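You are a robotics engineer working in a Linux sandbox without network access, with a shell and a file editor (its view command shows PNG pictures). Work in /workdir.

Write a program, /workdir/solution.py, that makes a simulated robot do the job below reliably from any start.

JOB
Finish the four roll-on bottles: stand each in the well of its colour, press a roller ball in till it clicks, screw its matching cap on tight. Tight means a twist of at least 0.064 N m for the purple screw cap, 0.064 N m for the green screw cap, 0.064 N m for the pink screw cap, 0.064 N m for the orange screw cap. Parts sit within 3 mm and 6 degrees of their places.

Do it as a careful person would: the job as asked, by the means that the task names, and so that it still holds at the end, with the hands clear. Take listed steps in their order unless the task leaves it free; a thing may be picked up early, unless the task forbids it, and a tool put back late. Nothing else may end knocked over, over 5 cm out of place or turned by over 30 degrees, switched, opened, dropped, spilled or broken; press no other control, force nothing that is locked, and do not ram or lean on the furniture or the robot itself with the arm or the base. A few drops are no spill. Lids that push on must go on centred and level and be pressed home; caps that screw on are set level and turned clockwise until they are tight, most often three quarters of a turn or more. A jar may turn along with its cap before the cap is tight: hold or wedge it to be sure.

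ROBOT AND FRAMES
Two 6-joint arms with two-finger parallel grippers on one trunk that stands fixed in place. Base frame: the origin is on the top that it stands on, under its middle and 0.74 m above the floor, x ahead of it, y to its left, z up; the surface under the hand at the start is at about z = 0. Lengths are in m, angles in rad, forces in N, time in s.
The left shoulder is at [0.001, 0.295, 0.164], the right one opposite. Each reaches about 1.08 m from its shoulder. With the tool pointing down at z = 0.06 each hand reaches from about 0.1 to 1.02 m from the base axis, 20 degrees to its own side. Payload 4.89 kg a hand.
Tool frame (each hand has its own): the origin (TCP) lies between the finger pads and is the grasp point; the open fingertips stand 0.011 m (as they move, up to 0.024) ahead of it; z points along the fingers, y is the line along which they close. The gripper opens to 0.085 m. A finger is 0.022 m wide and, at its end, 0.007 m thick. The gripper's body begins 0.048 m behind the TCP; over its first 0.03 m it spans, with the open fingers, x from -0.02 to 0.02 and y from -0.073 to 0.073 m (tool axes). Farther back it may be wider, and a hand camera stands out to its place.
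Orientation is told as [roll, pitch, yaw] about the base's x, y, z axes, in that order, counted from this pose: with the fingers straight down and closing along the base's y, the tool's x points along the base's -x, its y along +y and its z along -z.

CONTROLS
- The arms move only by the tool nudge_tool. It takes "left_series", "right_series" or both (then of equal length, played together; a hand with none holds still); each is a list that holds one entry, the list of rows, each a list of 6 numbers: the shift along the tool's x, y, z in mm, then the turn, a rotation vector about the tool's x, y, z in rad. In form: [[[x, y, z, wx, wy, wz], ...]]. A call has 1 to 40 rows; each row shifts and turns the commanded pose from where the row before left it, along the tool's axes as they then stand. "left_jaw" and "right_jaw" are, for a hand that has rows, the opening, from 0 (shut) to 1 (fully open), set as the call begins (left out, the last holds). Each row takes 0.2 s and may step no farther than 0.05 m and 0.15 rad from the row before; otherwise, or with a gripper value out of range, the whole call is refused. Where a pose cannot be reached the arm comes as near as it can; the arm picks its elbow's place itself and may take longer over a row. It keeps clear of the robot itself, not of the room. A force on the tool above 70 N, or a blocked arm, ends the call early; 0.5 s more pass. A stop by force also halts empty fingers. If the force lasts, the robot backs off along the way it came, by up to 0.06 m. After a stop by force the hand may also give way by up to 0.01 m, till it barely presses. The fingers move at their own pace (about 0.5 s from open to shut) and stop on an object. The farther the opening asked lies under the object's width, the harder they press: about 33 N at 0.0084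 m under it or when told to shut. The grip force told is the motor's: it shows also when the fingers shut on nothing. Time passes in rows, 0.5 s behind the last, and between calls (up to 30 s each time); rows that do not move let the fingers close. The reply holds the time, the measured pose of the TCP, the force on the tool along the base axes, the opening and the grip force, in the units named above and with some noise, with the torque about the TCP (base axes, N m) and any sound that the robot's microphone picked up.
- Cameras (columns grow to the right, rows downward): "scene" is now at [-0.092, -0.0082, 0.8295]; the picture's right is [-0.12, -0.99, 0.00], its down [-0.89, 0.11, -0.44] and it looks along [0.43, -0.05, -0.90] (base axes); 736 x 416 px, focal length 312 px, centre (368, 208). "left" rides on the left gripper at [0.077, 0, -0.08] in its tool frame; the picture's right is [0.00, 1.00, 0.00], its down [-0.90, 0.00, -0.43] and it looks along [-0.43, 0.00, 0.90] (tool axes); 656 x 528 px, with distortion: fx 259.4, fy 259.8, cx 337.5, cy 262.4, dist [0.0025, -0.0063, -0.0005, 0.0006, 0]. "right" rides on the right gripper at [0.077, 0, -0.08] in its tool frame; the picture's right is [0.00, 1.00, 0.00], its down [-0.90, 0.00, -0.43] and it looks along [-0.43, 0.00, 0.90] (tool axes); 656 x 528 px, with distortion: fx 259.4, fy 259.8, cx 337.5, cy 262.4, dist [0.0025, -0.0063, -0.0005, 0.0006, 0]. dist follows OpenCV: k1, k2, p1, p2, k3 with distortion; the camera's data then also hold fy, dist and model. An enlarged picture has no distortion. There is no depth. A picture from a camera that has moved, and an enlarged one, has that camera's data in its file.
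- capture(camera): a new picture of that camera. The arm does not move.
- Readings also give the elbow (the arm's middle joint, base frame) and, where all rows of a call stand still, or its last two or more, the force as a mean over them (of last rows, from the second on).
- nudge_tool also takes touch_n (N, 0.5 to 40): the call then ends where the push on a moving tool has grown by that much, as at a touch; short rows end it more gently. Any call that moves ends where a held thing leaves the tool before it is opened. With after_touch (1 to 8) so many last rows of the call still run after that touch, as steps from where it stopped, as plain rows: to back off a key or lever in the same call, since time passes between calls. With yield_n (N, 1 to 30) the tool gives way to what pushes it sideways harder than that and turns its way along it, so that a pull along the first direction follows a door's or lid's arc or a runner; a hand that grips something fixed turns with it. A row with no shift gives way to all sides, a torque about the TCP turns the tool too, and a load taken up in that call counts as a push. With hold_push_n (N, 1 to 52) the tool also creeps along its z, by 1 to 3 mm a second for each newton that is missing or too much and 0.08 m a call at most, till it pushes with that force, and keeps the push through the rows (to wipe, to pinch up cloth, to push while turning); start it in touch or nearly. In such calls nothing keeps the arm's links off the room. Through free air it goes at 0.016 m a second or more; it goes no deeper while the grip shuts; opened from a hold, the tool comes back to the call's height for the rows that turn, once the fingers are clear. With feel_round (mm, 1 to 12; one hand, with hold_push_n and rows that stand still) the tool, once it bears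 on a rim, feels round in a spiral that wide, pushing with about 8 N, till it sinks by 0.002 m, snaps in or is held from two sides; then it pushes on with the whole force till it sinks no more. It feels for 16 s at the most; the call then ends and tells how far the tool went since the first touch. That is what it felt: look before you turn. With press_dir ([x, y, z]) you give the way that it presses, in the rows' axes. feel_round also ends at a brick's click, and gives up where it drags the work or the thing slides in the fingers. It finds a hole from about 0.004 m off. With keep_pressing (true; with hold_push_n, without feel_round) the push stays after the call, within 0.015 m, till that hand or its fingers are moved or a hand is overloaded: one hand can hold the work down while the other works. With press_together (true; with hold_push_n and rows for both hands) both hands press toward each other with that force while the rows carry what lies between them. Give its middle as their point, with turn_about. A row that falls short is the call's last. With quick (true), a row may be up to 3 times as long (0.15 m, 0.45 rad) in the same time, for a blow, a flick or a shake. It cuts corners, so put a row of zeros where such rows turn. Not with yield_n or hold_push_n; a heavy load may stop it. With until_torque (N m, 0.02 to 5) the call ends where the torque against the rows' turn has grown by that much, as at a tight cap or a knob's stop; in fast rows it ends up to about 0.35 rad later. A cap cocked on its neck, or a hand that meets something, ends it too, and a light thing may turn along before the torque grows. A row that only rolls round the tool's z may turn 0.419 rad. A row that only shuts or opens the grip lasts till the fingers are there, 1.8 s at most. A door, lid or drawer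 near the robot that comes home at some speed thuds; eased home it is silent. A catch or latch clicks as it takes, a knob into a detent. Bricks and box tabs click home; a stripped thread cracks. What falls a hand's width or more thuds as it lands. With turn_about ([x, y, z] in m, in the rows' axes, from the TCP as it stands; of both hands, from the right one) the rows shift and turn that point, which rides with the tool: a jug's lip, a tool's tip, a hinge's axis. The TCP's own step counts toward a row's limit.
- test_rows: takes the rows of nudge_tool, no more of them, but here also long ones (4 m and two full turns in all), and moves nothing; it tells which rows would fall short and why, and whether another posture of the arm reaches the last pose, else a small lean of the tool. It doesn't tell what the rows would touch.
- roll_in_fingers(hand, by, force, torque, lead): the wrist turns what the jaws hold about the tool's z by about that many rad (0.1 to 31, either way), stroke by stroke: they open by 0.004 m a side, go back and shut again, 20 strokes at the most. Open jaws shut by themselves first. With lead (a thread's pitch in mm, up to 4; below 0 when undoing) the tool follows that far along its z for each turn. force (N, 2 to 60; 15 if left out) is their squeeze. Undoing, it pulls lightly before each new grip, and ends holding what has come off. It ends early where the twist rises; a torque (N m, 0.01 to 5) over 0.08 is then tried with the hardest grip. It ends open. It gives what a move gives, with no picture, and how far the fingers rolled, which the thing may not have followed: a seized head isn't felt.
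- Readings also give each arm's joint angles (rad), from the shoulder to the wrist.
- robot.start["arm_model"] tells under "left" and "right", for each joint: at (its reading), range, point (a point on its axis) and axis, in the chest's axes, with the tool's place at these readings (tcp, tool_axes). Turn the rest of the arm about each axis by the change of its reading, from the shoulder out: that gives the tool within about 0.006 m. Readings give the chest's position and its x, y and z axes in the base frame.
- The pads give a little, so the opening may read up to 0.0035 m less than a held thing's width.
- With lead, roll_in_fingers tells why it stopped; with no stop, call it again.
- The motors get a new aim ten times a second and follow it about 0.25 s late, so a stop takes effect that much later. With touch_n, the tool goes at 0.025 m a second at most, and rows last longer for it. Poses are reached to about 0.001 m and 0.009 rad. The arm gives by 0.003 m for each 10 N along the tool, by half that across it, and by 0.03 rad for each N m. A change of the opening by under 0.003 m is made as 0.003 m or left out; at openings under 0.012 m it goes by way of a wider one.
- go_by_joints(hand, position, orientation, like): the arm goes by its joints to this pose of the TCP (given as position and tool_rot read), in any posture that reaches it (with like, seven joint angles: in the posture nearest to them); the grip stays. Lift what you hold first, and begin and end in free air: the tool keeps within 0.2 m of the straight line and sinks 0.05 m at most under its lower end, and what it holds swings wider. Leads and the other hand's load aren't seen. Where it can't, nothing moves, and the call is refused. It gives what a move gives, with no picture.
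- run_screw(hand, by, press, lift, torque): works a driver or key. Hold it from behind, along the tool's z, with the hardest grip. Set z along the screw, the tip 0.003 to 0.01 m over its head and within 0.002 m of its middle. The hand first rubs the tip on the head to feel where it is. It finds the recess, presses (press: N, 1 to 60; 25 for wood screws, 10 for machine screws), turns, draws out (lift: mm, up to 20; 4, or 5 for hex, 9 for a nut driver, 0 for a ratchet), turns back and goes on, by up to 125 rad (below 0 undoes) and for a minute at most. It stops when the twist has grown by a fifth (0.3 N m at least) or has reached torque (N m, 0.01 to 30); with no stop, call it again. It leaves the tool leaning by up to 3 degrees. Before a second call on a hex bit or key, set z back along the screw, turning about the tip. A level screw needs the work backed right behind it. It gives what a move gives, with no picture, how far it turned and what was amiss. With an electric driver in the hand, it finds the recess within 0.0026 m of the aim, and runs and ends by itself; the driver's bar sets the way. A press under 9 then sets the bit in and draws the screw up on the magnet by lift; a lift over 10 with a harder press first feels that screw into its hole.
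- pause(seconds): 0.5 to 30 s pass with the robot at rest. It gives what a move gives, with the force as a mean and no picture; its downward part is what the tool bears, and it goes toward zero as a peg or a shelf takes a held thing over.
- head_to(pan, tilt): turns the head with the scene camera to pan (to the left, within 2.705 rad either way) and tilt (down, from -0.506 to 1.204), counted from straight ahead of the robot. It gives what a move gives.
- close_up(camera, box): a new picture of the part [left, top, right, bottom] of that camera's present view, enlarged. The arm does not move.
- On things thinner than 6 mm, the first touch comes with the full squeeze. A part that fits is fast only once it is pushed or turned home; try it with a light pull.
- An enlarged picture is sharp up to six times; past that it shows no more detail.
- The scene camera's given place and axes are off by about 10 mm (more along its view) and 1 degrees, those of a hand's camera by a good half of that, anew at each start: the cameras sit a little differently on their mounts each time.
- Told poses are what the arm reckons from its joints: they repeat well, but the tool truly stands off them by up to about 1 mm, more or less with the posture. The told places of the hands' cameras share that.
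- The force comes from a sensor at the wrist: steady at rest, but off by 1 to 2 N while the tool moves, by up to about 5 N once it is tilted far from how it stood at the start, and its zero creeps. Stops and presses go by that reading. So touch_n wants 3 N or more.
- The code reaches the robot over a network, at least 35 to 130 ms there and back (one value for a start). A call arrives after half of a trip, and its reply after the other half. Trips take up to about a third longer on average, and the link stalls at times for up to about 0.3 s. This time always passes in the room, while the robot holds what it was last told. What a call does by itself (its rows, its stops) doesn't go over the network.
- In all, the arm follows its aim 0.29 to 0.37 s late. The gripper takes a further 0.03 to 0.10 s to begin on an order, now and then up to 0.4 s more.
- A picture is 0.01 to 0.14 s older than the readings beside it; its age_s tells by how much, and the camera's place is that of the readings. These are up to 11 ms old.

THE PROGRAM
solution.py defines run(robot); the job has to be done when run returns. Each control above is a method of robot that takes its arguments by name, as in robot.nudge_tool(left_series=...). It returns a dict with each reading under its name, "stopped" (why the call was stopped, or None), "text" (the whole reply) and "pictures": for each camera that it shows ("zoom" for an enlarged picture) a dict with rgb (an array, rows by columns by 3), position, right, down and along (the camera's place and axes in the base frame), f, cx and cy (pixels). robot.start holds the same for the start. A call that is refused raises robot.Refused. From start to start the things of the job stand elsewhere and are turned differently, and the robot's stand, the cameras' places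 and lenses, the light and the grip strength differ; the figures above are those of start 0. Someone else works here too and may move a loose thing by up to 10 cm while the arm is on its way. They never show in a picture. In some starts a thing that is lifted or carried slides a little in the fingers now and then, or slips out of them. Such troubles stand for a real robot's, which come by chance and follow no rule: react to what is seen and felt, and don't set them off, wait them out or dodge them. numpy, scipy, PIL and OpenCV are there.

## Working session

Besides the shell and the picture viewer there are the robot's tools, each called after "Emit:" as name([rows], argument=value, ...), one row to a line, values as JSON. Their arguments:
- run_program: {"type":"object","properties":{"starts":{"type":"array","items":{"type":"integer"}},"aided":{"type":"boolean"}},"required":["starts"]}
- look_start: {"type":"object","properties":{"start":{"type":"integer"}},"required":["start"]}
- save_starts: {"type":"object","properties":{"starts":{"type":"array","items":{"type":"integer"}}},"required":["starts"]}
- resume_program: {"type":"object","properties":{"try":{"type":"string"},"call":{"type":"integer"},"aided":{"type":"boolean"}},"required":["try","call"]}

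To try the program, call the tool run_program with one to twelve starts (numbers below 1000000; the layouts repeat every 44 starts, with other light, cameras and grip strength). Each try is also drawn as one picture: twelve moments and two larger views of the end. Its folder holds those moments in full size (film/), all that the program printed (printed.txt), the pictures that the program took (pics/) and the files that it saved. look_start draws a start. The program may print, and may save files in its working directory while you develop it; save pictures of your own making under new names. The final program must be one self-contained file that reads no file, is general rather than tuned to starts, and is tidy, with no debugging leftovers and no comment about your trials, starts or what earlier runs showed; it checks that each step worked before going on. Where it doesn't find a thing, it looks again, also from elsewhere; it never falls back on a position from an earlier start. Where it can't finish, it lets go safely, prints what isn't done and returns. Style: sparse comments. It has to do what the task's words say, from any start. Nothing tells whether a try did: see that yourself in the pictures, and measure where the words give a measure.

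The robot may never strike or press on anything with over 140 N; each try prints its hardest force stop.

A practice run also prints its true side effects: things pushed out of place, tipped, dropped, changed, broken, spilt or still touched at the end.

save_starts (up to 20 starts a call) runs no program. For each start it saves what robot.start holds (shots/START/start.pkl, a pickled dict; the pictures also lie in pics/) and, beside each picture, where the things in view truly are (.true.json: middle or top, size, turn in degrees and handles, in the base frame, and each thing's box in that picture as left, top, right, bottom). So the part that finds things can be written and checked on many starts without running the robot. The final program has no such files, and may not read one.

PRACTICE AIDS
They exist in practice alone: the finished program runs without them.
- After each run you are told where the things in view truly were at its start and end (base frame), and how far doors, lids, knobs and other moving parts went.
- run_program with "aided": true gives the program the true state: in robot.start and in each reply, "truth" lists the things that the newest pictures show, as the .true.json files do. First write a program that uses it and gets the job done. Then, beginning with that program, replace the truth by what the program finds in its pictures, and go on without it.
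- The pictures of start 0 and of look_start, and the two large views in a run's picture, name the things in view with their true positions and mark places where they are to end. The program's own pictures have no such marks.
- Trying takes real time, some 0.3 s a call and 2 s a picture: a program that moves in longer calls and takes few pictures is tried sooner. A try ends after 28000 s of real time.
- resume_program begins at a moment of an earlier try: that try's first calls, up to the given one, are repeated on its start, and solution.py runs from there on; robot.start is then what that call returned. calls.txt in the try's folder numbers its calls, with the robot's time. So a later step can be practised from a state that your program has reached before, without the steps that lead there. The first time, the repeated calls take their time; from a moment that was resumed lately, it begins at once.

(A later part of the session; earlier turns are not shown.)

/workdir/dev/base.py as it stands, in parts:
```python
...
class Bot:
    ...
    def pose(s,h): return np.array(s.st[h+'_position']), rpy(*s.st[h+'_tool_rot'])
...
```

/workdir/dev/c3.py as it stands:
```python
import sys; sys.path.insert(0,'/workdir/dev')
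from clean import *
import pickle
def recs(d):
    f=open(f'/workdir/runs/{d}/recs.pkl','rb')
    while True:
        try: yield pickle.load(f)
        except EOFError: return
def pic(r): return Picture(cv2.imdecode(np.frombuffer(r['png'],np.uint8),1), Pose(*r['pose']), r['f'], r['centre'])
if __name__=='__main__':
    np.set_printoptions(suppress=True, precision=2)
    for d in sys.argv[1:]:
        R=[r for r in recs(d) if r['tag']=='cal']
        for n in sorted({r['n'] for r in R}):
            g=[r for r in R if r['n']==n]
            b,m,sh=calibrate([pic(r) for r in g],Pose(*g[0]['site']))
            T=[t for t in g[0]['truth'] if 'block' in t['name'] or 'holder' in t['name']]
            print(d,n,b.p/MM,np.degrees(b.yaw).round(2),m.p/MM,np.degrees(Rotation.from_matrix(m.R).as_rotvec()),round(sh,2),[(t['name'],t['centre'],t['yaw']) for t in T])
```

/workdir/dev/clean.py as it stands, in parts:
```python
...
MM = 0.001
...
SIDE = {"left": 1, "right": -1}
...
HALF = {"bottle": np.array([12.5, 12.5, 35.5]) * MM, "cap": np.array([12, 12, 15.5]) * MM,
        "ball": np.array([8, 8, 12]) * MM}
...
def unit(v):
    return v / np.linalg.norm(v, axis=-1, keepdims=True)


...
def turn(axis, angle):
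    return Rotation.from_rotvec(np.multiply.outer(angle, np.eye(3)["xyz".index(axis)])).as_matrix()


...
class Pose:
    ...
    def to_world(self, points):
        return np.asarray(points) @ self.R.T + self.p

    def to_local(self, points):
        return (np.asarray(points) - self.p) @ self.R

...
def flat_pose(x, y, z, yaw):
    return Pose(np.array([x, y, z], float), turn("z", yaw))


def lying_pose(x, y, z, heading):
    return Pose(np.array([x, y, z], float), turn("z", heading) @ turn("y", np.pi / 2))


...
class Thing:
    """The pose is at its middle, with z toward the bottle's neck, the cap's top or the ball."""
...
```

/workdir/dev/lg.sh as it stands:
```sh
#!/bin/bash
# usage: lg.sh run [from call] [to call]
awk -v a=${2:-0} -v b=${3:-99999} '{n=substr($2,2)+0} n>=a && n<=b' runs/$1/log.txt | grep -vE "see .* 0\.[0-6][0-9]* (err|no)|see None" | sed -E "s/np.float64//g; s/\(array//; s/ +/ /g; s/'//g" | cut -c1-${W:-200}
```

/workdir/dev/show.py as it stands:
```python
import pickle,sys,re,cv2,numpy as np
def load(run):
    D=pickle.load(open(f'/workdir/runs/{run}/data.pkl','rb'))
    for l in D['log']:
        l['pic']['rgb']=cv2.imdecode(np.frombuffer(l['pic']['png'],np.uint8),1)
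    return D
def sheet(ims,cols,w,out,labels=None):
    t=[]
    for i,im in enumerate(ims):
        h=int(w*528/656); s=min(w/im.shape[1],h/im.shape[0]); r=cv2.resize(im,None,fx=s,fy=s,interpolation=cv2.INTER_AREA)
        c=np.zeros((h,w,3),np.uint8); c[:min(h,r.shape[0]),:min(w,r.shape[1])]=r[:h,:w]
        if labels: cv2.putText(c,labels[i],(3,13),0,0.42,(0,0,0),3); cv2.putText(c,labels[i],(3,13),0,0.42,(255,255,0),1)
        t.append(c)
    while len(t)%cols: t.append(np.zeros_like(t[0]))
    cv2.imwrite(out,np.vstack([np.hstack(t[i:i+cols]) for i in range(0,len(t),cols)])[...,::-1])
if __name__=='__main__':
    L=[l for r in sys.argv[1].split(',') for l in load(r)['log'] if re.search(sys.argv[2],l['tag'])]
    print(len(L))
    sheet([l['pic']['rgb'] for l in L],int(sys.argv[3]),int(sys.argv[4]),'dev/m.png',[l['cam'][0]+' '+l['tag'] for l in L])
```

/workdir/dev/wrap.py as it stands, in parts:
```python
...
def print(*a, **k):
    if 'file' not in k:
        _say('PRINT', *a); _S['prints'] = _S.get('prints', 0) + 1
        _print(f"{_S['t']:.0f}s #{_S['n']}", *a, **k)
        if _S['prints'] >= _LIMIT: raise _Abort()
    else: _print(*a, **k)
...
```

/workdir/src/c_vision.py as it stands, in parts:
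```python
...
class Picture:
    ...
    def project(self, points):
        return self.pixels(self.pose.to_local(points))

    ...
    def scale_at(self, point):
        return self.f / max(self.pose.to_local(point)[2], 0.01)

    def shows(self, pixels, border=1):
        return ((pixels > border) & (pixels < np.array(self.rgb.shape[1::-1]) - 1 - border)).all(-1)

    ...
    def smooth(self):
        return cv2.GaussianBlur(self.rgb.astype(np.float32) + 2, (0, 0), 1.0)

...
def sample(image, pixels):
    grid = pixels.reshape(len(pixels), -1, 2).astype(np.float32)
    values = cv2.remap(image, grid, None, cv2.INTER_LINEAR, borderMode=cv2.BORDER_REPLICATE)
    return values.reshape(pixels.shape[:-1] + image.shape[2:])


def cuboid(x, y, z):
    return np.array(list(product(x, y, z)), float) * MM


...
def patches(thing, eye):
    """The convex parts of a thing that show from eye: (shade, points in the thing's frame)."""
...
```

```bash
cd /workdir; dev/lg.sh 020_start2 330 500 | grep -v "plan\|view" ; echo; dev/lg.sh 020_start0 160 200; echo; dev/lg.sh 020_start3 100 250 | grep -v "plan\|view\|touch_n: 7"
```

```text
 412.0 #330 l 12 {touch_n: 7} [ 73.5 -90.9 41.7] F [-0.3, 0.9, 0.1] Tz 0.03 w 0.04 []
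 414.7 #332 put_down left shift
 422.5 #336 l 10 {touch_n: 4} [339.8 219.3 40.9] F [-0.5, 0.8, 0.1] Tz 0.02 w 0.0235 [stopped in row 10 (left hand): the force on the tool changed by as much as was asked; the ]
 434.9 #343 see (green cap, lying) 0.93 err [ 7.1 28.1 -0. ] tilt 90
 434.9 #345 see (green cap, lying) 0.8 err [-0.9 1.4 -0. ] tilt 90
 444.6 #351 see (green cap, lying) 0.96 err [-0.8 -0.1 -0. ] tilt 90
 446.6 #353 see (green cap, lying) 0.93 err [-0.3 0.5 -0. ] tilt 90
 454.8 #363 l 11 {touch_n: 7} [326.7 167.8 41.5] F [-0.1, 0.7, -0.3] Tz 0.02 w 0.0409 []
 457.6 #365 put_down left shift
 463.8 #369 l 11 {touch_n: 4} [336.9 222. 41.5] F [-0.1, 0.3, 0.2] Tz 0.01 w 0.0235 [stopped in row 10 (left hand): the force on the tool changed by as much as was asked; the ]
 468.8 #374 see (green cap, lying) 0.97 err [-0.5 0.1 -0. ] tilt 90
 473.4 #377 l 11 {touch_n: 7} [330.4 213.8 41.5] F [0.3, 0.5, 0.4] Tz 0.07 w 0.0383 []
 476.1 #379 put_down left tip
 485.2 #383 l 11 {touch_n: 4} [346.5 238. 39.3] F [-0.4, -0.3, -0.7] Tz 0.14 w 0.0235 [stopped in row 10 (left hand): the force on the tool changed by as much as was asked; the ]
 491.8 #388 see (green cap, upright) 0.95 err [-1. 0.3 -0.5] tilt 0
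 498.9 #395 l 12 {touch_n: 7} [337.1 223.3 46.4] F [0.3, 0.4, -0.4] Tz 0.02 w 0.0409 []
 501.6 #397 screw_cap left
 504.0 #400 held green cap shift [0.4 0. 0.2] deg 2.8 share 0.75 prior err [-0.9 1.1 -0.3] tilt 0 fit err [-1.1 1.4 -0.5] tilt 0
 504.0 #401 seated green bottle [0.5 0.6 0. ] 0.2 0.95 err [-0.8 0.9 -0.5] tilt 0
 509.6 #403 l 20 {touch_n: 4} [203.1 97.5 122.9] F [-0.1, 0.5, 0.8] Tz 0.02 w 0.0241 [stopped in row 17 (left hand): the force on the tool changed by as much as was asked; the ]
 509.6 #403 lowered to 5.9
 520.6 #408 l 23 {until_torque: 0.12} [203.4 97.2 118.3] F [0.3, 0.5, -0.3] Tz 0.02 w 0.0241 []
 532.9 #413 l 23 {until_torque: 0.12} [203.1 97.7 117.1] F [-0.2, 0.1, -0.6] Tz 0.04 w 0.0235 []
 541.9 #418 l 23 {until_torque: 0.12} [203.6 97.6 117.6] F [0.4, 1.3, -0.2] Tz -0.1 w 0.0241 [stopped in row 8 (left hand): the torque grew by the amount asked; the commanded pose is n]
 546.3 #421 bring_home (cap, 2)
 549.9 #424 see (pink cap, lying) 0.87 err [-0.5 0.5 0. ] tilt 90
 557.9 #431 l 12 {touch_n: 7} [289.8 -19.1 40.5] F [-0.8, 1.7, 0.3] Tz 0.1 w 0.04 []
 560.6 #433 put_down left tip
 569.2 #437 l 10 {touch_n: 4} [295. 2.6 44. ] F [-0.3, 0.0, -0.9] Tz 0.1 w 0.0235 [stopped in row 10 (left hand): the force on the tool changed by as much as was asked; the ]
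 576.0 #442 see (pink cap, upright) 0.91 err [-1. 1.4 -0.5] tilt 0
 581.6 #447 l 11 {touch_n: 7} [285.9 -10.2 46.3] F [0.1, 0.6, -0.5] Tz 0.02 w 0.0409 []
 584.3 #449 screw_cap left
 585.9 #452 held pink cap shift [ 5.6 0. -6.7] deg 10.7 share 0.71 prior err [-1. 1.6 -0.3] tilt 0 fit err [-4. 6.2 6.4] tilt 0
 585.9 #453 seated pink bottle [0.1 0. 0. ] 0.1 0.92 err [-0.2 0.6 -0.5] tilt 0
 589.5 #455 l 21 {touch_n: 4} [195.2 36.2 137.2] F [-0.1, 1.6, 0.3] Tz 0.02 w 0.0235 [stopped in row 6 (left hand): the force on the tool changed by as much as was asked; the c]
 590.9 #456 PRINT pink cap: it met the rim of its seat
 590.9 #456 empty_hands
 590.9 #456 put_down left shift
 596.3 #460 l 10 {touch_n: 4} [343.7 219.2 48.3] F [0.2, 0.9, 0.3] Tz 0.05 w 0.0235 [stopped in row 5 (left hand): the force on the tool changed by as much as was asked; the c]
 600.4 #464 see (pink cap, upright) 0.89 err [-1. 0.2 -0.5] tilt 0
 607.4 #472 l 11 {touch_n: 7} [338.5 222.1 46.2] F [0.0, 0.3, -0.4] Tz 0.03 w 0.0383 []
 610.1 #474 screw_cap left
 612.5 #477 held pink cap shift [ 4.8 -0. -6. ] deg 9.9 share 0.71 prior err [-1.1 1.1 0. ] tilt 0 fit err [-3.7 5.1 6. ] tilt 0
 612.5 #478 seated pink bottle [-0. -0.1 0. ] 0.0 0.95 err [-0.3 0.5 -0.5] tilt 0
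 617.7 #480 l 20 {touch_n: 4} [195.1 36.2 123.2] F [-0.7, 0.6, 0.5] Tz 0.0 w 0.0235 [stopped in row 13 (left hand): the force on the tool changed by as much as was asked; the ]
 619.2 #481 PRINT pink cap: it met the rim of its seat
 619.2 #481 END real 1376

 171.2 #161 press_ball left
 173.4 #164 held roller ball shift [-0.5 -0. 0.2] deg 22.3 share 0.36 prior err [-0.4 -0.5 0.6] tilt 0 fit err [-0.1 -1. 0.4] tilt 0
 173.4 #165 seated green bottle [0.4 0.3 0. ] 0.0 1.0 err [ 0.1 -1.3 -0.5] tilt 0
 178.3 #167 l 13 {touch_n: 6} [287.2 -7.1 123.4] F [-0.1, 0.0, 1.0] Tz 0.0 w 0.014 [stopped in row 13 (left hand): the force on the tool changed by as much as was asked; the ]
 178.3 #167 lowered to 1.2
 180.3 #168 l 6 {hold_push_n: 22} [287.6 -7.7 123.1] F [-2.5, 1.9, 19.9] Tz 0.01 w 0.014 []
 182.2 #169 l 6 {hold_push_n: 35} [288. -8.2 121. ] F [-4.8, 4.4, 34.6] Tz 0.01 w 0.014 [heard: snap]
 185.7 #171 PRINT roller ball: the left arm fell short of its goal
 185.7 #171 empty_hands
 185.7 #171 plan roller ball upright seat left cost 0.8 down -1.0 cpu 0.0
 186.9 #175 PRINT roller ball: it is no longer where it was
 186.9 #175 empty_hands
 186.9 #175 search [(ball, 1)]
 194.4 #179 view right True [-25.7 0.7 0. ]
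 198.3 #184 view right True [-25.7 0.7 0. ]
 203.6 #190 view right True [ 0. 100. 0.]
 211.8 #198 view right True [ -0. -150. 0.]

 85.8 #102 held green bottle shift [0.3 0. 0. ] deg 0.2 share 1.0 prior err [ 0.4 -0.5 0.2] tilt 0 fit err [ 0.1 -0.4 0.2] tilt 0
 91.6 #104 l 18 {touch_n: 9} [298.6 -72.5 81.4] F [0.2, 0.4, 0.6] Tz 0.0 w 0.0249 [stopped in row 18 (left hand): the force on the tool changed by as much as was asked; the ]
 91.6 #104 lowered to 0.1
 94.1 #107 seated green bottle [-0.5 -0.2 0. ] 0.1 0.97 err [ 0.3 0.7 -0.5] tilt 0
 94.1 #107 bring_home (bottle, 2)
 96.0 #116 PRINT pink bottle: it is no longer where it was
 96.0 #116 empty_hands
 96.0 #116 search [(bottle, 2)]
 118.9 #142 see (pink bottle, upright) 0.75 err [-1.5 0.8 -0.5] tilt 0
 123.2 #145 see (pink bottle, upright) 0.85 err [-0. 0.7 -0.5] tilt 0
 130.6 #150 stand_bottle left
 133.5 #153 held pink bottle shift [0.4 0. 0.1] deg 0.1 share 1.0 prior err [ 0.6 -0.5 0.1] tilt 0 fit err [ 0.2 -0.4 -0. ] tilt 0
 139.3 #155 l 18 {touch_n: 9} [ 292.3 -127.5 82.1] F [0.4, -0.2, 0.5] Tz -0.02 w 0.0249 [stopped in row 18 (left hand): the force on the tool changed by as much as was asked; the ]
 139.3 #155 lowered to 0.2
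 141.8 #158 seated pink bottle [1.7 0.5 0. ] 0.3 0.75 err [ 1.7 0.8 -0.5] tilt 0
 141.8 #158 bring_home (bottle, 3)
 144.0 #161 see (orange bottle, upright) 0.88 err [ 0.1 -0.4 -0.5] tilt 0
 153.7 #171 stand_bottle left
 156.3 #174 held orange bottle shift [ 1.4 -0. -2.6] deg 1.8 share 0.82 prior err [ 0.6 -0.5 0.1] tilt 0 fit err [0.7 0.9 2.7] tilt 0
 159.7 #176 l 18 {touch_n: 9} [ 285.6 -183.8 102.2] F [0.3, 0.6, -0.7] Tz -0.05 w 0.0249 [stopped in row 7 (left hand): the force on the tool changed by as much as was asked; the c]
 161.0 #177 PRINT orange bottle: it met the rim of its seat
 161.0 #177 empty_hands
 161.0 #177 put_down left shift
 167.6 #181 l 10 {touch_n: 4} [397.1 98.4 70.2] F [1.3, 0.1, 0.6] Tz 0.0 w 0.0249 [stopped in row 8 (left hand): the force on the tool changed by as much as was asked; the c]
 171.0 #185 see (orange bottle, upright) 0.85 err [ 0.6 0.1 -0.5] tilt 0
 179.8 #193 stand_bottle left
 182.8 #196 held orange bottle shift [ 1.1 0. -1.5] deg 0.3 share 0.93 prior err [ 0.4 -0.4 0.2] tilt 0 fit err [0.5 0.8 1.7] tilt 0
 188.5 #198 l 18 {touch_n: 9} [ 284.6 -184.1 80.9] F [0.3, 1.4, 0.4] Tz -0.04 w 0.0249 [stopped in row 18 (left hand): the force on the tool changed by as much as was asked; the ]
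 188.5 #198 lowered to 1.4
 191.1 #201 seated orange bottle [-0.5 -1.2 0. ] 0.0 0.91 err [ 0.5 -0.5 -0.5] tilt 0
 191.1 #201 bring_home (ball, 0)
 194.4 #206 see (roller ball, upright) 0.81 err [-0.2 0.6 0. ] tilt 0
 202.9 #214 press_ball left
 205.3 #217 held roller ball shift [-1.3 -0. 1.4] deg 1.7 share 0.91 prior err [-0.2 0.7 0.1] tilt 0 fit err [ 0.9 -0.1 -1.3] tilt 0
 205.3 #218 seated purple bottle [ 0. -0.3 0. ] 0.6 0.84 err [ 0.7 0.1 -0.5] tilt 0
 210.0 #220 l 13 {touch_n: 6} [305.6 -17.2 123.3] F [1.0, 0.4, 0.9] Tz -0.02 w 0.0139 [stopped in row 13 (left hand): the force on the tool changed by as much as was asked; the ]
 210.0 #220 lowered to -0.1
 211.8 #221 l 6 {hold_push_n: 22} [306.2 -17.5 121.8] F [-1.0, 1.7, 21.8] Tz -0.01 w 0.0139 [heard: snap]
 215.2 #223 bring_home (ball, 1)
 217.8 #226 see (roller ball, upright) 0.81 err [0.3 0.6 0. ] tilt 0
 226.5 #235 press_ball left
 228.9 #238 held roller ball shift [-0.4 0. -0.3] deg 0.8 share 0.46 prior err [-1. 0.8 0. ] tilt 1 fit err [-0.7 0.4 0.3] tilt 1
 228.9 #239 seated green bottle [-0. -0.7 0. ] 0.0 0.97 err [ 0.8 0.2 -0.5] tilt 0
 233.4 #241 l 13 {touch_n: 6} [298.7 -72.4 123.4] F [0.7, 1.0, 0.7] Tz -0.01 w 0.0139 [stopped in row 13 (left hand): the force on the tool changed by as much as was asked; the ]
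 233.4 #241 lowered to 1.4
 235.3 #242 l 6 {hold_push_n: 22} [299.3 -73.3 122.7] F [-2.1, 4.7, 21.8] Tz 0.0 w 0.0139 []
 237.2 #243 l 6 {hold_push_n: 35} [299.3 -73.8 120.8] F [-4.1, 6.4, 36.0] Tz -0.02 w 0.0139 [heard: snap]
 240.6 #245 PRINT roller ball: the left arm fell short of its goal
 240.6 #245 END real 590
```

```bash
cd /workdir; cat > dev/h1.py <<'E'
import sys; sys.path.insert(0,'/workdir/dev')
from c3 import *
from show import sheet
def draw(p,t,im,col):
    for sh,pts in patches(t,p.pose.p):
        if sh!='glass': cv2.polylines(im,[cv2.convexHull(p.project(t.pose.to_world(pts)).round().astype(np.int32))],True,col,1,cv2.LINE_AA)
    return im
def T(t): return Thing(t[0],t[1],Pose(t[2],t[3]))
if __name__=='__main__':
    ims=[];lab=[]
    for a in sys.argv[1:]:
        d,ns=a.split(':'); ns=[int(n) for n in ns.split(',')]
        for r in recs(d):
            if r['n'] in ns:
                p=pic(r); im=p.rgb.copy()
                if r['tag']=='held':
                    load=T(r['load']); draw(p,replace(load,pose=Pose(*r['tool'])@load.pose),im,(0,255,255))
                if r.get('thing'): draw(p,T(r['thing']),im,(255,255,0))
                ims.append(im); lab.append(f"{d} {r['n']} {r['tag']} {r.get('score',0):.2f}")
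    sheet(ims,3 if len(ims)<=9 else 4,500 if len(ims)<=9 else 400,'dev/m.png',lab)
E
python3 dev/h1.py 020_start2:97,199,218,294,452,477 020_start3:174,217,158; dev/lg.sh 020_start1 40 135 | grep -v view | cut -c1-180 | head -30; grep -n "pink" runs/020_start3/log.txt | head -8 | cut -c1-150; sed -n 168,172p runs/020_start0/calls.txt | cut -c1-300
```

```text
 31.3 #41 see (pink cap, lying) 0.91 err [-1.1 0.6 0. ] tilt 90
 31.3 #42 see (orange cap, lying) 0.84 err [-0.2 -0.5 0. ] tilt 90
 31.3 #43 see (orange bottle, lying) 0.91 err [-0.2 0. -0.5] tilt 90
 37.4 #47 see (purple cap, lying) 0.98 err [-0.2 0.8 0. ] tilt 90
 37.4 #48 see (green cap, lying) 0.87 err [ 1.1 -0.2 0. ] tilt 90
 37.4 #50 bring_home (bottle, 1)
 37.4 #50 plan green bottle upright seat left cost 0.6 down -1.0 cpu 0.0
 42.3 #53 see (green bottle, upright) 0.82 err [ 0. -1.1 -0.5] tilt 0
 42.3 #55 plan green bottle upright seat left cost -1.4 down -1.0 cpu 0.0
 47.5 #57 l 12 {touch_n: 7} [377.9 -19.9 69.9] F [0.2, 0.0, 0.0] Tz -0.01 w 0.0412 []
 50.5 #59 stand_bottle left
 52.3 #62 held green bottle shift [-0.4 0. 0.6] deg 0.2 share 1.0 prior err [-0.2 -0.2 0.2] tilt 0 fit err [ 0.2 -0.2 -0.4] tilt 0
 58.0 #64 l 18 {touch_n: 9} [293.7 12.8 82.2] F [0.1, 0.2, 0.4] Tz 0.01 w 0.0248 [stopped in row 18 (left hand): the force on the tool changed by as much as was asked; the ]
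 58.0 #64 lowered to 0.1
 60.6 #67 seated green bottle [ 0.1 -0.3 0. ] 0.2 1.0 err [-0.1 -0.1 -0.5] tilt 0
 60.6 #67 bring_home (bottle, 0)
 60.6 #67 plan purple bottle lying tip left cost 2.1 down -0.62 cpu 0.1
 60.6 #68 test_rows left hand would fall short: row 15 (row 15: the arm would meet the robots body; short by 0.005 m and 0.035 rad; another posture of the arm reaches th
 60.6 #69 test_rows left hand would fall short: row 15 (row 15: the arm would meet the robots body; short by 0.005 m and 0.035 rad; another posture of the arm reaches th
 60.6 #70 test_rows left hand would fall short: row 15 (row 15: the arm would meet the robots body; short by 0.005 m and 0.035 rad; another posture of the arm reaches th
 60.6 #70 NO ROUTE left [249.1 451. 60.5] 0.0
 63.2 #73 test_rows left hand would fall short: row 15 (row 15: the arm would meet the robots body; short by 0.005 m and 0.035 rad; another posture of the arm reaches th
 63.2 #74 test_rows left hand would fall short: row 15 (row 15: the arm would meet the robots body; short by 0.005 m and 0.035 rad; another posture of the arm reaches th
 63.2 #75 test_rows left hand would fall short: row 15 (row 15: the arm would meet the robots body; short by 0.005 m and 0.035 rad; another posture of the arm reaches th
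 63.2 #75 NO ROUTE left [249.1 451. 60.5] 0.1
 63.2 #75 plan purple bottle lying tip left cost 5.1 down -0.62 cpu 0.1
 63.2 #76 test_rows left hand would fall short: row 15 (row 15: the arm would meet the robots body; short by 0.005 m and 0.035 rad; another posture of the arm reaches th
 63.2 #77 test_rows left hand would fall short: row 15 (row 15: the arm would meet the robots body; short by 0.005 m and 0.035 rad; another posture of the arm reaches th
 63.2 #78 test_rows left hand would fall short: row 15 (row 15: the arm would meet the robots body; short by 0.005 m and 0.035 rad; another posture of the arm reaches th
 63.2 #78 NO ROUTE left [249.1 451. 60.5] 0.0
17:  34.0 #40   see ('pink bottle', 'upright') 0.68 err [ 0.7  1.  -0.5] tilt 0
18:  34.0 #41   see ('pink cap', 'lying') 0.36 err [ 42.  317.5  36. ] tilt 90
19:  34.0 #42   see ('pink bottle', 'upright') 0.65 err [-179.2  -67.6   -0.5] tilt 0
24:  39.9 #49   see ('pink cap', 'lying') 0.91 err [0.3 1.1 0. ] tilt 90
25:  39.9 #50   see ('pink cap', 'lying') 0.43 err [ 32. 296.  36.] tilt 90
26:  39.9 #51   see ('pink cap', 'upright') 0.31 err [ 141.1 -118.2    3.5] tilt 90
30:  44.6 #57   see ('pink cap', 'upright') 0.18 err [ 44.5 293.6  39.5] tilt 90
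31:  44.6 #58   see ('pink cap', 'lying') 0.29 err [ 76.8 456.4   0. ] tilt 90
168 180.3 s nudge_tool
169 182.2 s nudge_tool
170 184.2 s nudge_tool
171 185.7 s nudge_tool
172 186.9 s nudge_tool
```

View /workdir/dev/m.png

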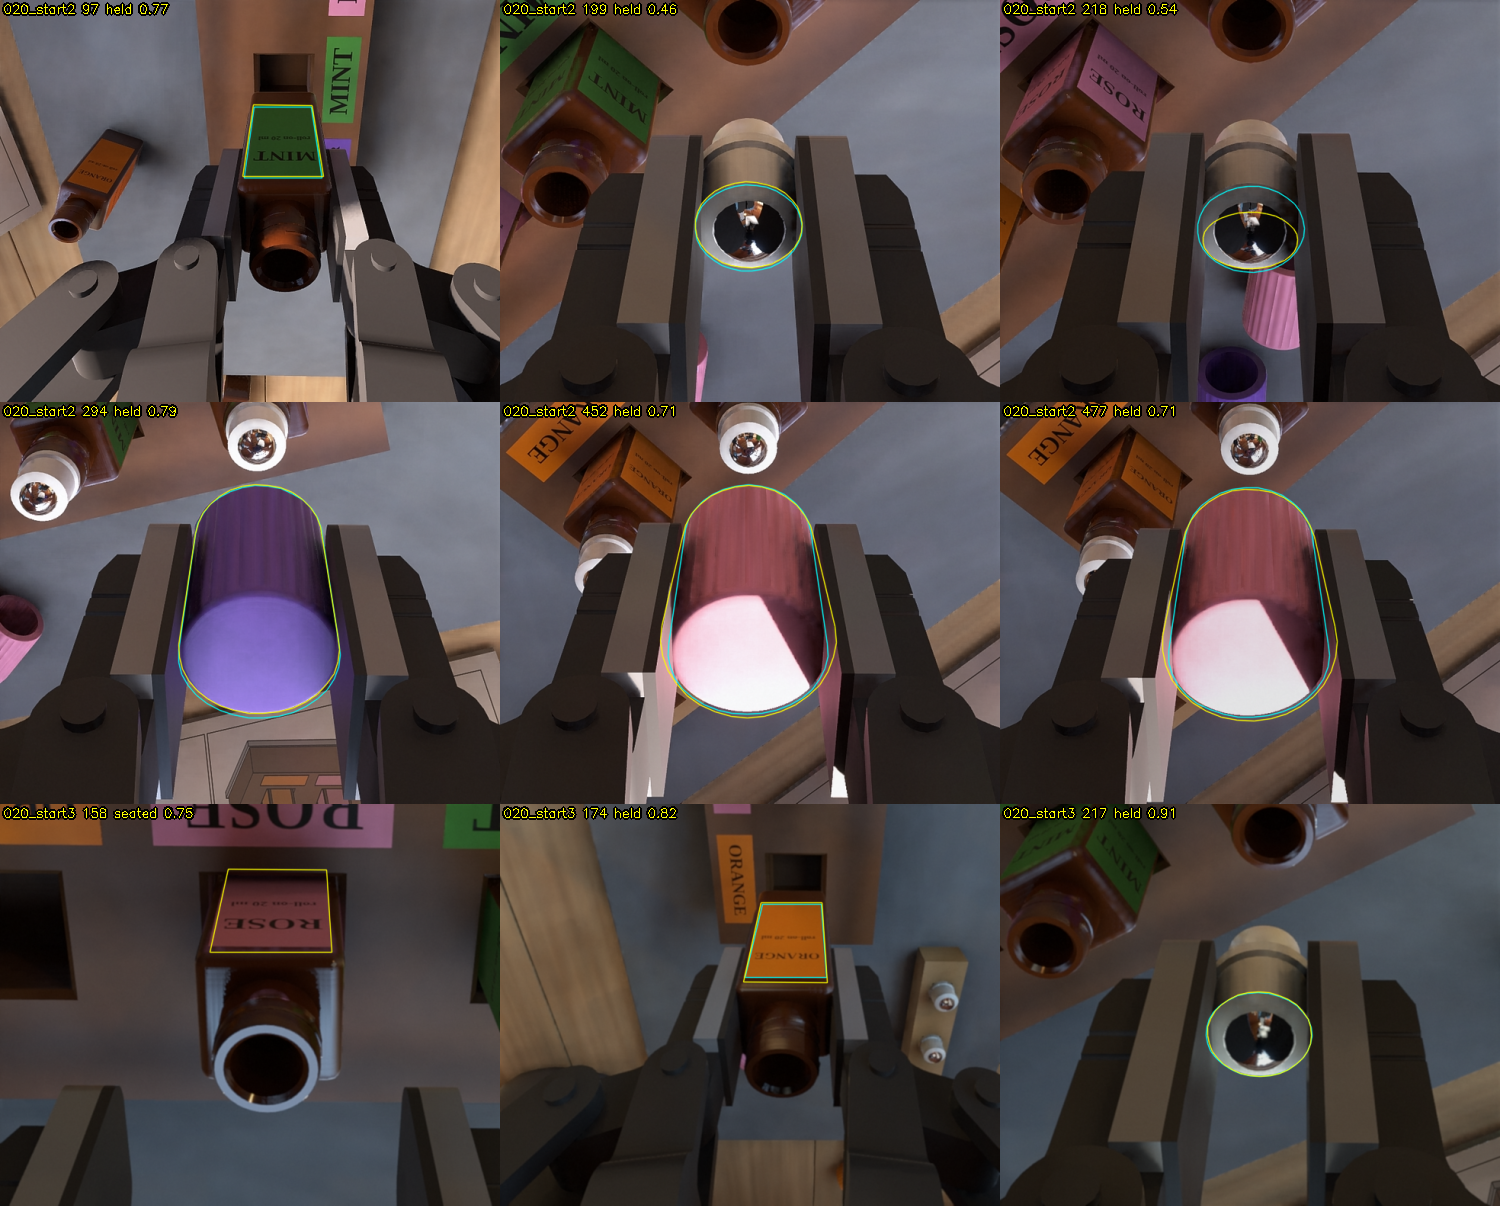

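```bash
cd /workdir; cat > dev/s1.py <<'E'
import sys; sys.path.insert(0,'/workdir/dev')
from h1 import *
IDX={'lav':0,'pur':0,'min':1,'gre':1,'ros':2,'pin':2,'ora':3}
def err(t,truth):
    c=[x for x in truth if (t.kind=='ball' and 'ball' in x['name']) or (t.kind!='ball' and {'bottle':'oil b','cap':'screw'}[t.kind] in x['name'] and IDX[x['name'][:3]]==t.index)]
    return min([np.linalg.norm(t.pose.p-x['centre']) for x in c],default=9)/MM
if __name__=='__main__':
    ims=[];lab=[];n=0
    for d in sys.argv[1:]:
        for r in recs(d):
            if r['tag']=='see' and r['thing']:
                t=T(r['thing']); e=err(t,r['truth']); n+=1
                if (e>4 and r['score']>0.62) or (e<4 and r['score']<0.76):
                    p=pic(r); ims.append(draw(p,t,p.rgb.copy(),(255,255,0))); lab.append(f"{d[4:]} {r['n']} {t.name} {r['score']:.2f} e{e:.0f}")
    print(n,len(ims)); sheet(ims[:30],6,270,'dev/m.png',lab)
E
python3 dev/s1.py 020_start0 020_start1 020_start2 020_start3; grep -c "see" runs/020_start*/log.txt; sed -n 1,60p runs/020_start3/log.txt | grep "pink bottle" | cut -c1-120
```

```text
326 15
runs/020_start0/log.txt:142
runs/020_start1/log.txt:14
runs/020_start2/log.txt:101
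runs/020_start3/log.txt:70
  34.0 #40   see ('pink bottle', 'upright') 0.68 err [ 0.7  1.  -0.5] tilt 0
  34.0 #42   see ('pink bottle', 'upright') 0.65 err [-179.2  -67.6   -0.5] tilt 0
  49.2 #67   see ('pink bottle', 'upright') 0.94 err [-0.1 -0.  -0.5] tilt 0
  55.0 #75   see ('pink bottle', 'upright') 0.66 err [-179.4  -67.6   -0.5] tilt 0
  55.0 #76   see ('pink bottle', 'upright') 0.87 err [-179.8  -68.    -0.5] tilt 0
```

View /workdir/dev/m.png

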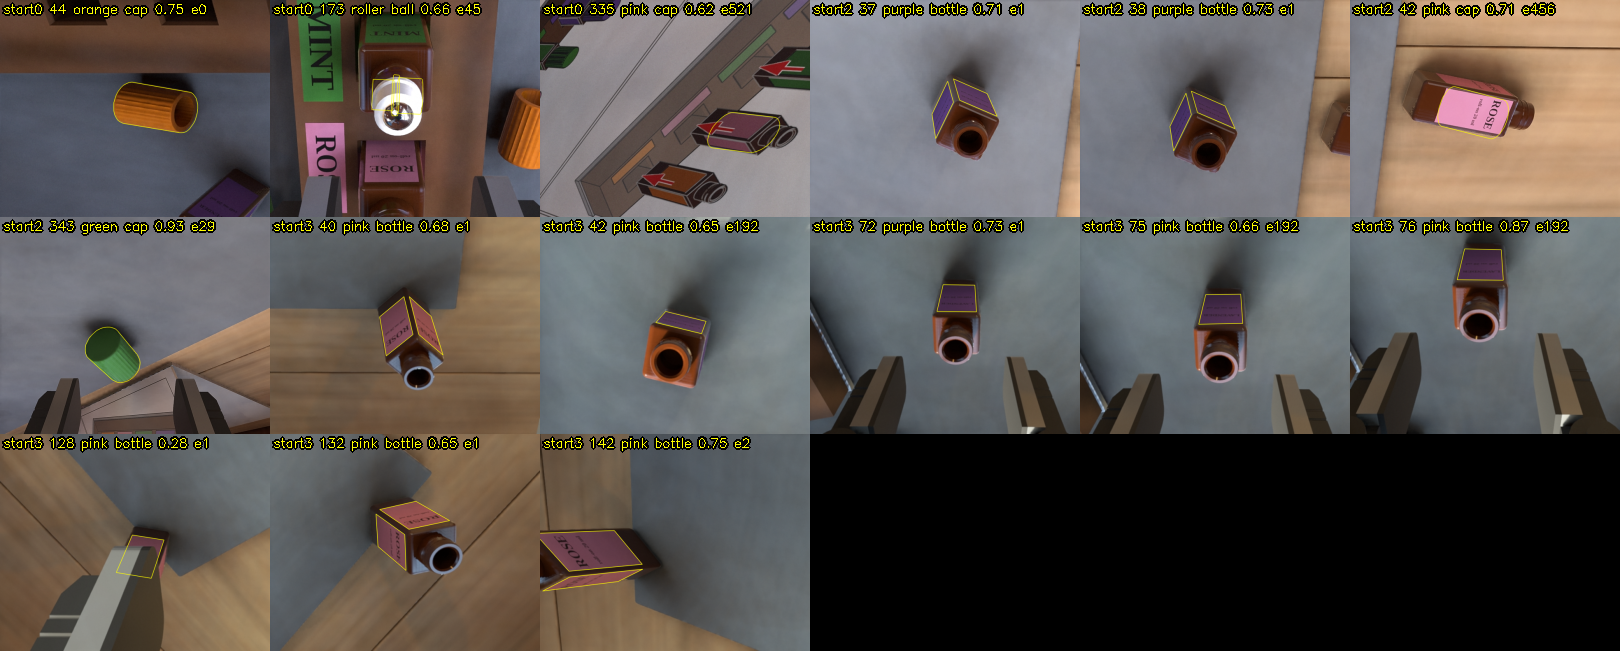

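```bash
cd /workdir; ls runs | tr '\n' ' '; echo; ls shots | wc -l; ls shots/3 shots/3/pics; python3 -c "
import json;d=json.load(open('/workdir/shots/3/pics/000_left.true.json'));print(json.dumps(d)[:1200])"; python3 -c "import matplotlib; print(matplotlib.__version__)"; ls runs/020_start3/pics | head -5; ls runs/020_start3/pics | wc -l
```

```text
002_start1 005_start0 007_start0 008_start0 009_start0 010_start0 011_start0 012_start0 013_start0 014_start0 015_start0 016_start0 017_start1 017_start10 017_start11 017_start12 017_start2 017_start3 017_start4 017_start5 017_start6 017_start7 017_start8 017_start9 018_start45 018_start46 018_start50 018_start71 019_start0 019_start1 020_start0 020_start1 020_start2 020_start3 
49
shots/3:
pics
start.pkl

shots/3/pics:
000_left.json
000_left.png
000_left.true.json
000_right.json
000_right.png
000_right.true.json
000_scene.json
000_scene.png
000_scene.true.json
{"time_s": 0.0, "things": [{"name": "lavender oil bottle", "centre": [0.306, 0.125, 0.048], "size": [0.025, 0.025, 0.071], "yaw": -20.0, "tilt": 0, "foot_top_z": [0.012, 0.083], "box": [457, -18, 530, 51]}, {"name": "mint oil bottle", "centre": [0.203, 0.068, 0.048], "size": [0.025, 0.025, 0.071], "yaw": 92.0, "tilt": 0, "foot_top_z": [0.012, 0.083]}, {"name": "rose oil bottle", "centre": [0.486, 0.193, 0.048], "size": [0.025, 0.025, 0.071], "yaw": 39.0, "tilt": 0, "foot_top_z": [0.012, 0.083], "box": [482, 198, 538, 238]}, {"name": "orange oil bottle", "centre": [0.442, -0.055, 0.048], "size": [0.025, 0.025, 0.071], "yaw": 43.0, "tilt": 0, "foot_top_z": [0.012, 0.083], "box": [278, 159, 314, 196]}, {"name": "roller ball", "centre": [0.364, -0.278, 0.031], "size": [0.016, 0.016, 0.024], "yaw": -97.0, "tilt": 0, "foot_top_z": [0.019, 0.043], "box": [64, 86, 89, 104]},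 {"name": "purple screw cap", "centre": [0.384, -0.443, 0.024], "size": [0.024, 0.024, 0.031], "yaw": -162.0, "tilt": 90, "foot_top_z": [0.012, 0.036]}, {"name": "roller ball", "centre": [0.358, -0.322, 0.031], "size": [0.016, 0.016, 0.024], "yaw": -97.0, "tilt": 0, "foot_top_z": [0.019, 0.043], "box": [20, 80, 46, 100]
000_left.json
000_left.png
000_right.json
000_right.png
000_scene.json
224Traceback (most recent call last):
  File "<string>", line 1, in <module>
    import matplotlib; print(matplotlib.__version__)
    ^^^^^^^^^^^^^^^^^
ModuleNotFoundError: No module named 'matplotlib'
```

```bash
cd /workdir; cat > dev/col1.py <<'E'
import sys,glob,os,json; sys.path.insert(0,'/workdir/dev')
from s1 import *
import show
def shotpic(c):
    R=Rotation.from_matrix(np.c_[c['right'],c['down'],c['along']]).as_matrix()
    return Picture(c['rgb'],Pose(np.array(c['position']),R),c['f'],np.array([c['cx'],c['cy']])-.5)
def allpics():
    for d in sorted(os.listdir('/workdir/runs')):
        if os.path.exists(f'/workdir/runs/{d}/recs.pkl'):
            for r in recs(d):
                if r['truth']: yield d,r['n'],pic(r),r['truth']
        elif d[:3] in('017','018'):
            for i,l in enumerate(show.load(d)['log']):
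                if l.get('truth') and not l['pic'].get('dist'): yield d,i,shotpic(l['pic']),l['truth']
def truething(t):
    kind='bottle' if 'oil b' in t['name'] else 'cap' if 'screw' in t['name'] else None
    if not kind or 10<t['tilt']<80: return
    y=np.radians(t['yaw'])
    return Thing(kind,IDX[t['name'][:3]],lying_pose(*t['centre'],y-np.pi/2) if 80<=t['tilt']<=100 else flat_pose(*t['centre'],y))
if __name__=='__main__':
    out=[]
    for d,n,p,truth in allpics():
        for t in truth:
            th=truething(t)
            if not th or 'box' not in t or th.pose.p[2]>0.055: continue
            b=np.array(t['box'],float).reshape(2,2)
            if not p.shows(b).all() or p.scale_at(th.pose.p)<700: continue
            c=p.project(th.pose.to_world(cuboid(*np.outer(HALF[th.kind]/MM,[-1,1]))))
            sh=b.mean(0)-(c.min(0)+c.max(0))/2
            eye=th.pose.to_local(p.pose.p)
            for k in range(4 if th.kind=='bottle' else 8):
                R=turn('z',k*np.pi/(2 if th.kind=='bottle' else 4))
                if unit(eye-0.0125*R[:,0])@R[:,0]<0.45: continue
                pts=np.array(list(product([12.3],np.linspace(-6,6,7) if th.kind=='bottle' else np.linspace(-3,3,5),np.linspace(-11,11,9))))*MM@R.T
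                v=sample(p.smooth,p.project(th.pose.to_world(pts))+sh)
                m=np.median(v,0); spread=np.median(np.abs(np.log(v/m)-np.log(v/m).mean(1,keepdims=True)))
                out.append((d,n,th.kind,th.index,m,spread,(th.pose.R@R[:,0])[2],np.median(p.smooth.reshape(-1,3)[::97],0)))
    pickle.dump(out,open('/workdir/dev/cols.pkl','wb')); print(len(out))
E
time python3 dev/col1.py; cat > dev/col2.py <<'E'
import pickle,numpy as np,cv2
D=pickle.load(open('/workdir/dev/cols.pkl','rb'))
ims=[]
for kind in('bottle','cap'):
    im=np.full((800,800,3),255,np.uint8)
    X=lambda u,v:(int(330+u*280),int(400-v*280*0.85))
    for g in np.arange(-2,2.1,.5):
        cv2.line(im,X(g,-2),X(g,2),(220,220,220),1);cv2.line(im,X(-2,g),X(2,g),(220,220,220),1)
        cv2.putText(im,str(g),X(g,0),0,.4,(0,0,0));cv2.putText(im,str(g),X(0,g),0,.4,(0,0,0))
    for d,n,k,i,m,s,up,bg in D:
        if k==kind and s<0.03: cv2.circle(im,X(np.log(m[0]/m[1]),np.log(m[2]/m[1])),2,[(200,0,90),(0,160,0),(120,60,255),(0,140,255)][i],-1)
    ims.append(im)
cv2.imwrite('/workdir/dev/m.png',np.hstack(ims))
E
python3 dev/col2.py
```

```text
Traceback (most recent call last):
  File "/workdir/dev/col1.py", line 22, in <module>
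    for d,n,p,truth in allpics():
                       ~~~~~~~^^
  File "/workdir/dev/col1.py", line 13, in allpics
    for i,l in enumerate(show.load(d)['log']):
                         ~~~~~~~~~^^^
  File "/workdir/dev/show.py", line 3, in load
    D=pickle.load(open(f'/workdir/runs/{run}/data.pkl','rb'))
                  ~~~~^^^^^^^^^^^^^^^^^^^^^^^^^^^^^^^^^^^^^^
FileNotFoundError: [Errno 2] No such file or directory: '/workdir/runs/017_start1/data.pkl'

real	0m0.760s
user	0m0.696s
sys	0m0.088s
Traceback (most recent call last):
  File "/workdir/dev/col2.py", line 2, in <module>
    D=pickle.load(open('/workdir/dev/cols.pkl','rb'))
                  ~~~~^^^^^^^^^^^^^^^^^^^^^^^^^^^^^^
FileNotFoundError: [Errno 2] No such file or directory: '/workdir/dev/cols.pkl'
```

View /workdir/dev/m.png

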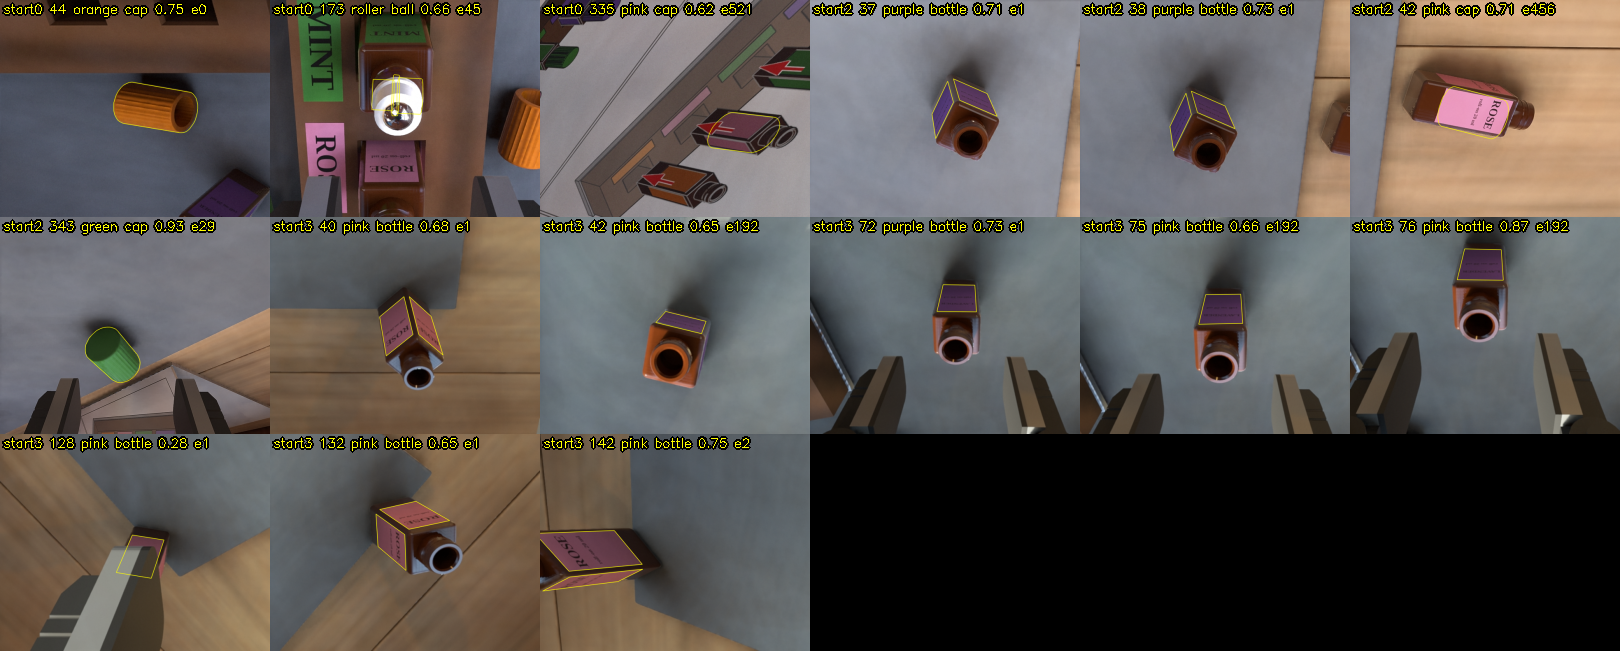

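```bash
cd /workdir; python3 - <<'E'
p='dev/col1.py'; s=open(p).read()
s=s.replace("elif d[:3] in('017','018'):","elif d[:3]=='018':")
s=s.replace("def truething","""    for d in sorted(os.listdir('/workdir/shots')):
        S=pickle.load(open(f'/workdir/shots/{d}/start.pkl','rb'))
        for cam in SIDE: yield 'shot'+d,cam,shotpic(S['pictures'][cam]),json.load(open(f'/workdir/shots/{d}/pics/000_{cam}.true.json'))['things']
def truething""").replace("<700","<520")
open(p,'w').write(s)
E
time python3 dev/col1.py; python3 dev/col2.py
```

```text
Traceback (most recent call last):
  File "/workdir/dev/col1.py", line 25, in <module>
    for d,n,p,truth in allpics():
                       ~~~~~~~^^
  File "/workdir/dev/col1.py", line 14, in allpics
    if l.get('truth') and not l['pic'].get('dist'): yield d,i,shotpic(l['pic']),l['truth']
                              ~~~~~~~~~~~~^^^^^^^^
ValueError: The truth value of an array with more than one element is ambiguous. Use a.any() or a.all()

real	0m1.120s
user	0m1.067s
sys	0m0.162s
Traceback (most recent call last):
  File "/workdir/dev/col2.py", line 2, in <module>
    D=pickle.load(open('/workdir/dev/cols.pkl','rb'))
                  ~~~~^^^^^^^^^^^^^^^^^^^^^^^^^^^^^^
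FileNotFoundError: [Errno 2] No such file or directory: '/workdir/dev/cols.pkl'
```

View /workdir/dev/m.png

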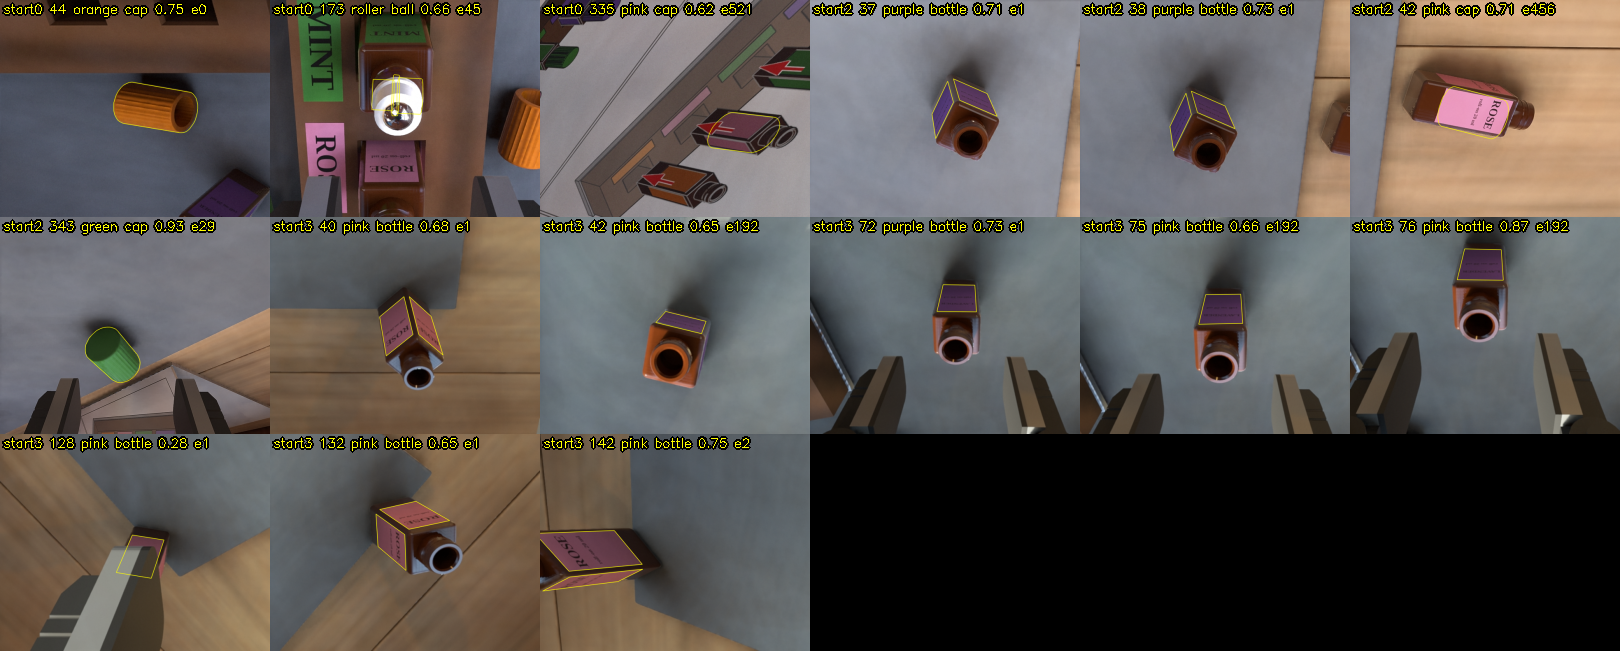

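```bash
cd /workdir; sed -i "s/if l.get('truth') and not l\['pic'\].get('dist'):/if l.get('truth'):/" dev/col1.py; time python3 dev/col1.py && python3 dev/col2.py && echo ok
```

```text
Traceback (most recent call last):
  File "/workdir/dev/col1.py", line 25, in <module>
    for d,n,p,truth in allpics():
                       ~~~~~~~^^
  File "/workdir/dev/col1.py", line 13, in allpics
    for i,l in enumerate(show.load(d)['log']):
                         ~~~~~~~~~^^^
  File "/workdir/dev/show.py", line 3, in load
    D=pickle.load(open(f'/workdir/runs/{run}/data.pkl','rb'))
                  ~~~~^^^^^^^^^^^^^^^^^^^^^^^^^^^^^^^^^^^^^^
FileNotFoundError: [Errno 2] No such file or directory: '/workdir/runs/018_start50/data.pkl'

real	0m1.603s
user	0m1.318s
sys	0m0.176s
```

```bash
cd /workdir; sed -i "s/elif d\[:3\]=='018':/elif d[:3]=='018' and d[-2:]!='50':/" dev/col1.py; time python3 dev/col1.py && python3 dev/col2.py && echo ok
```

```text
353
ok
real	0m14.489s
user	0m12.445s
sys	0m0.688s
```

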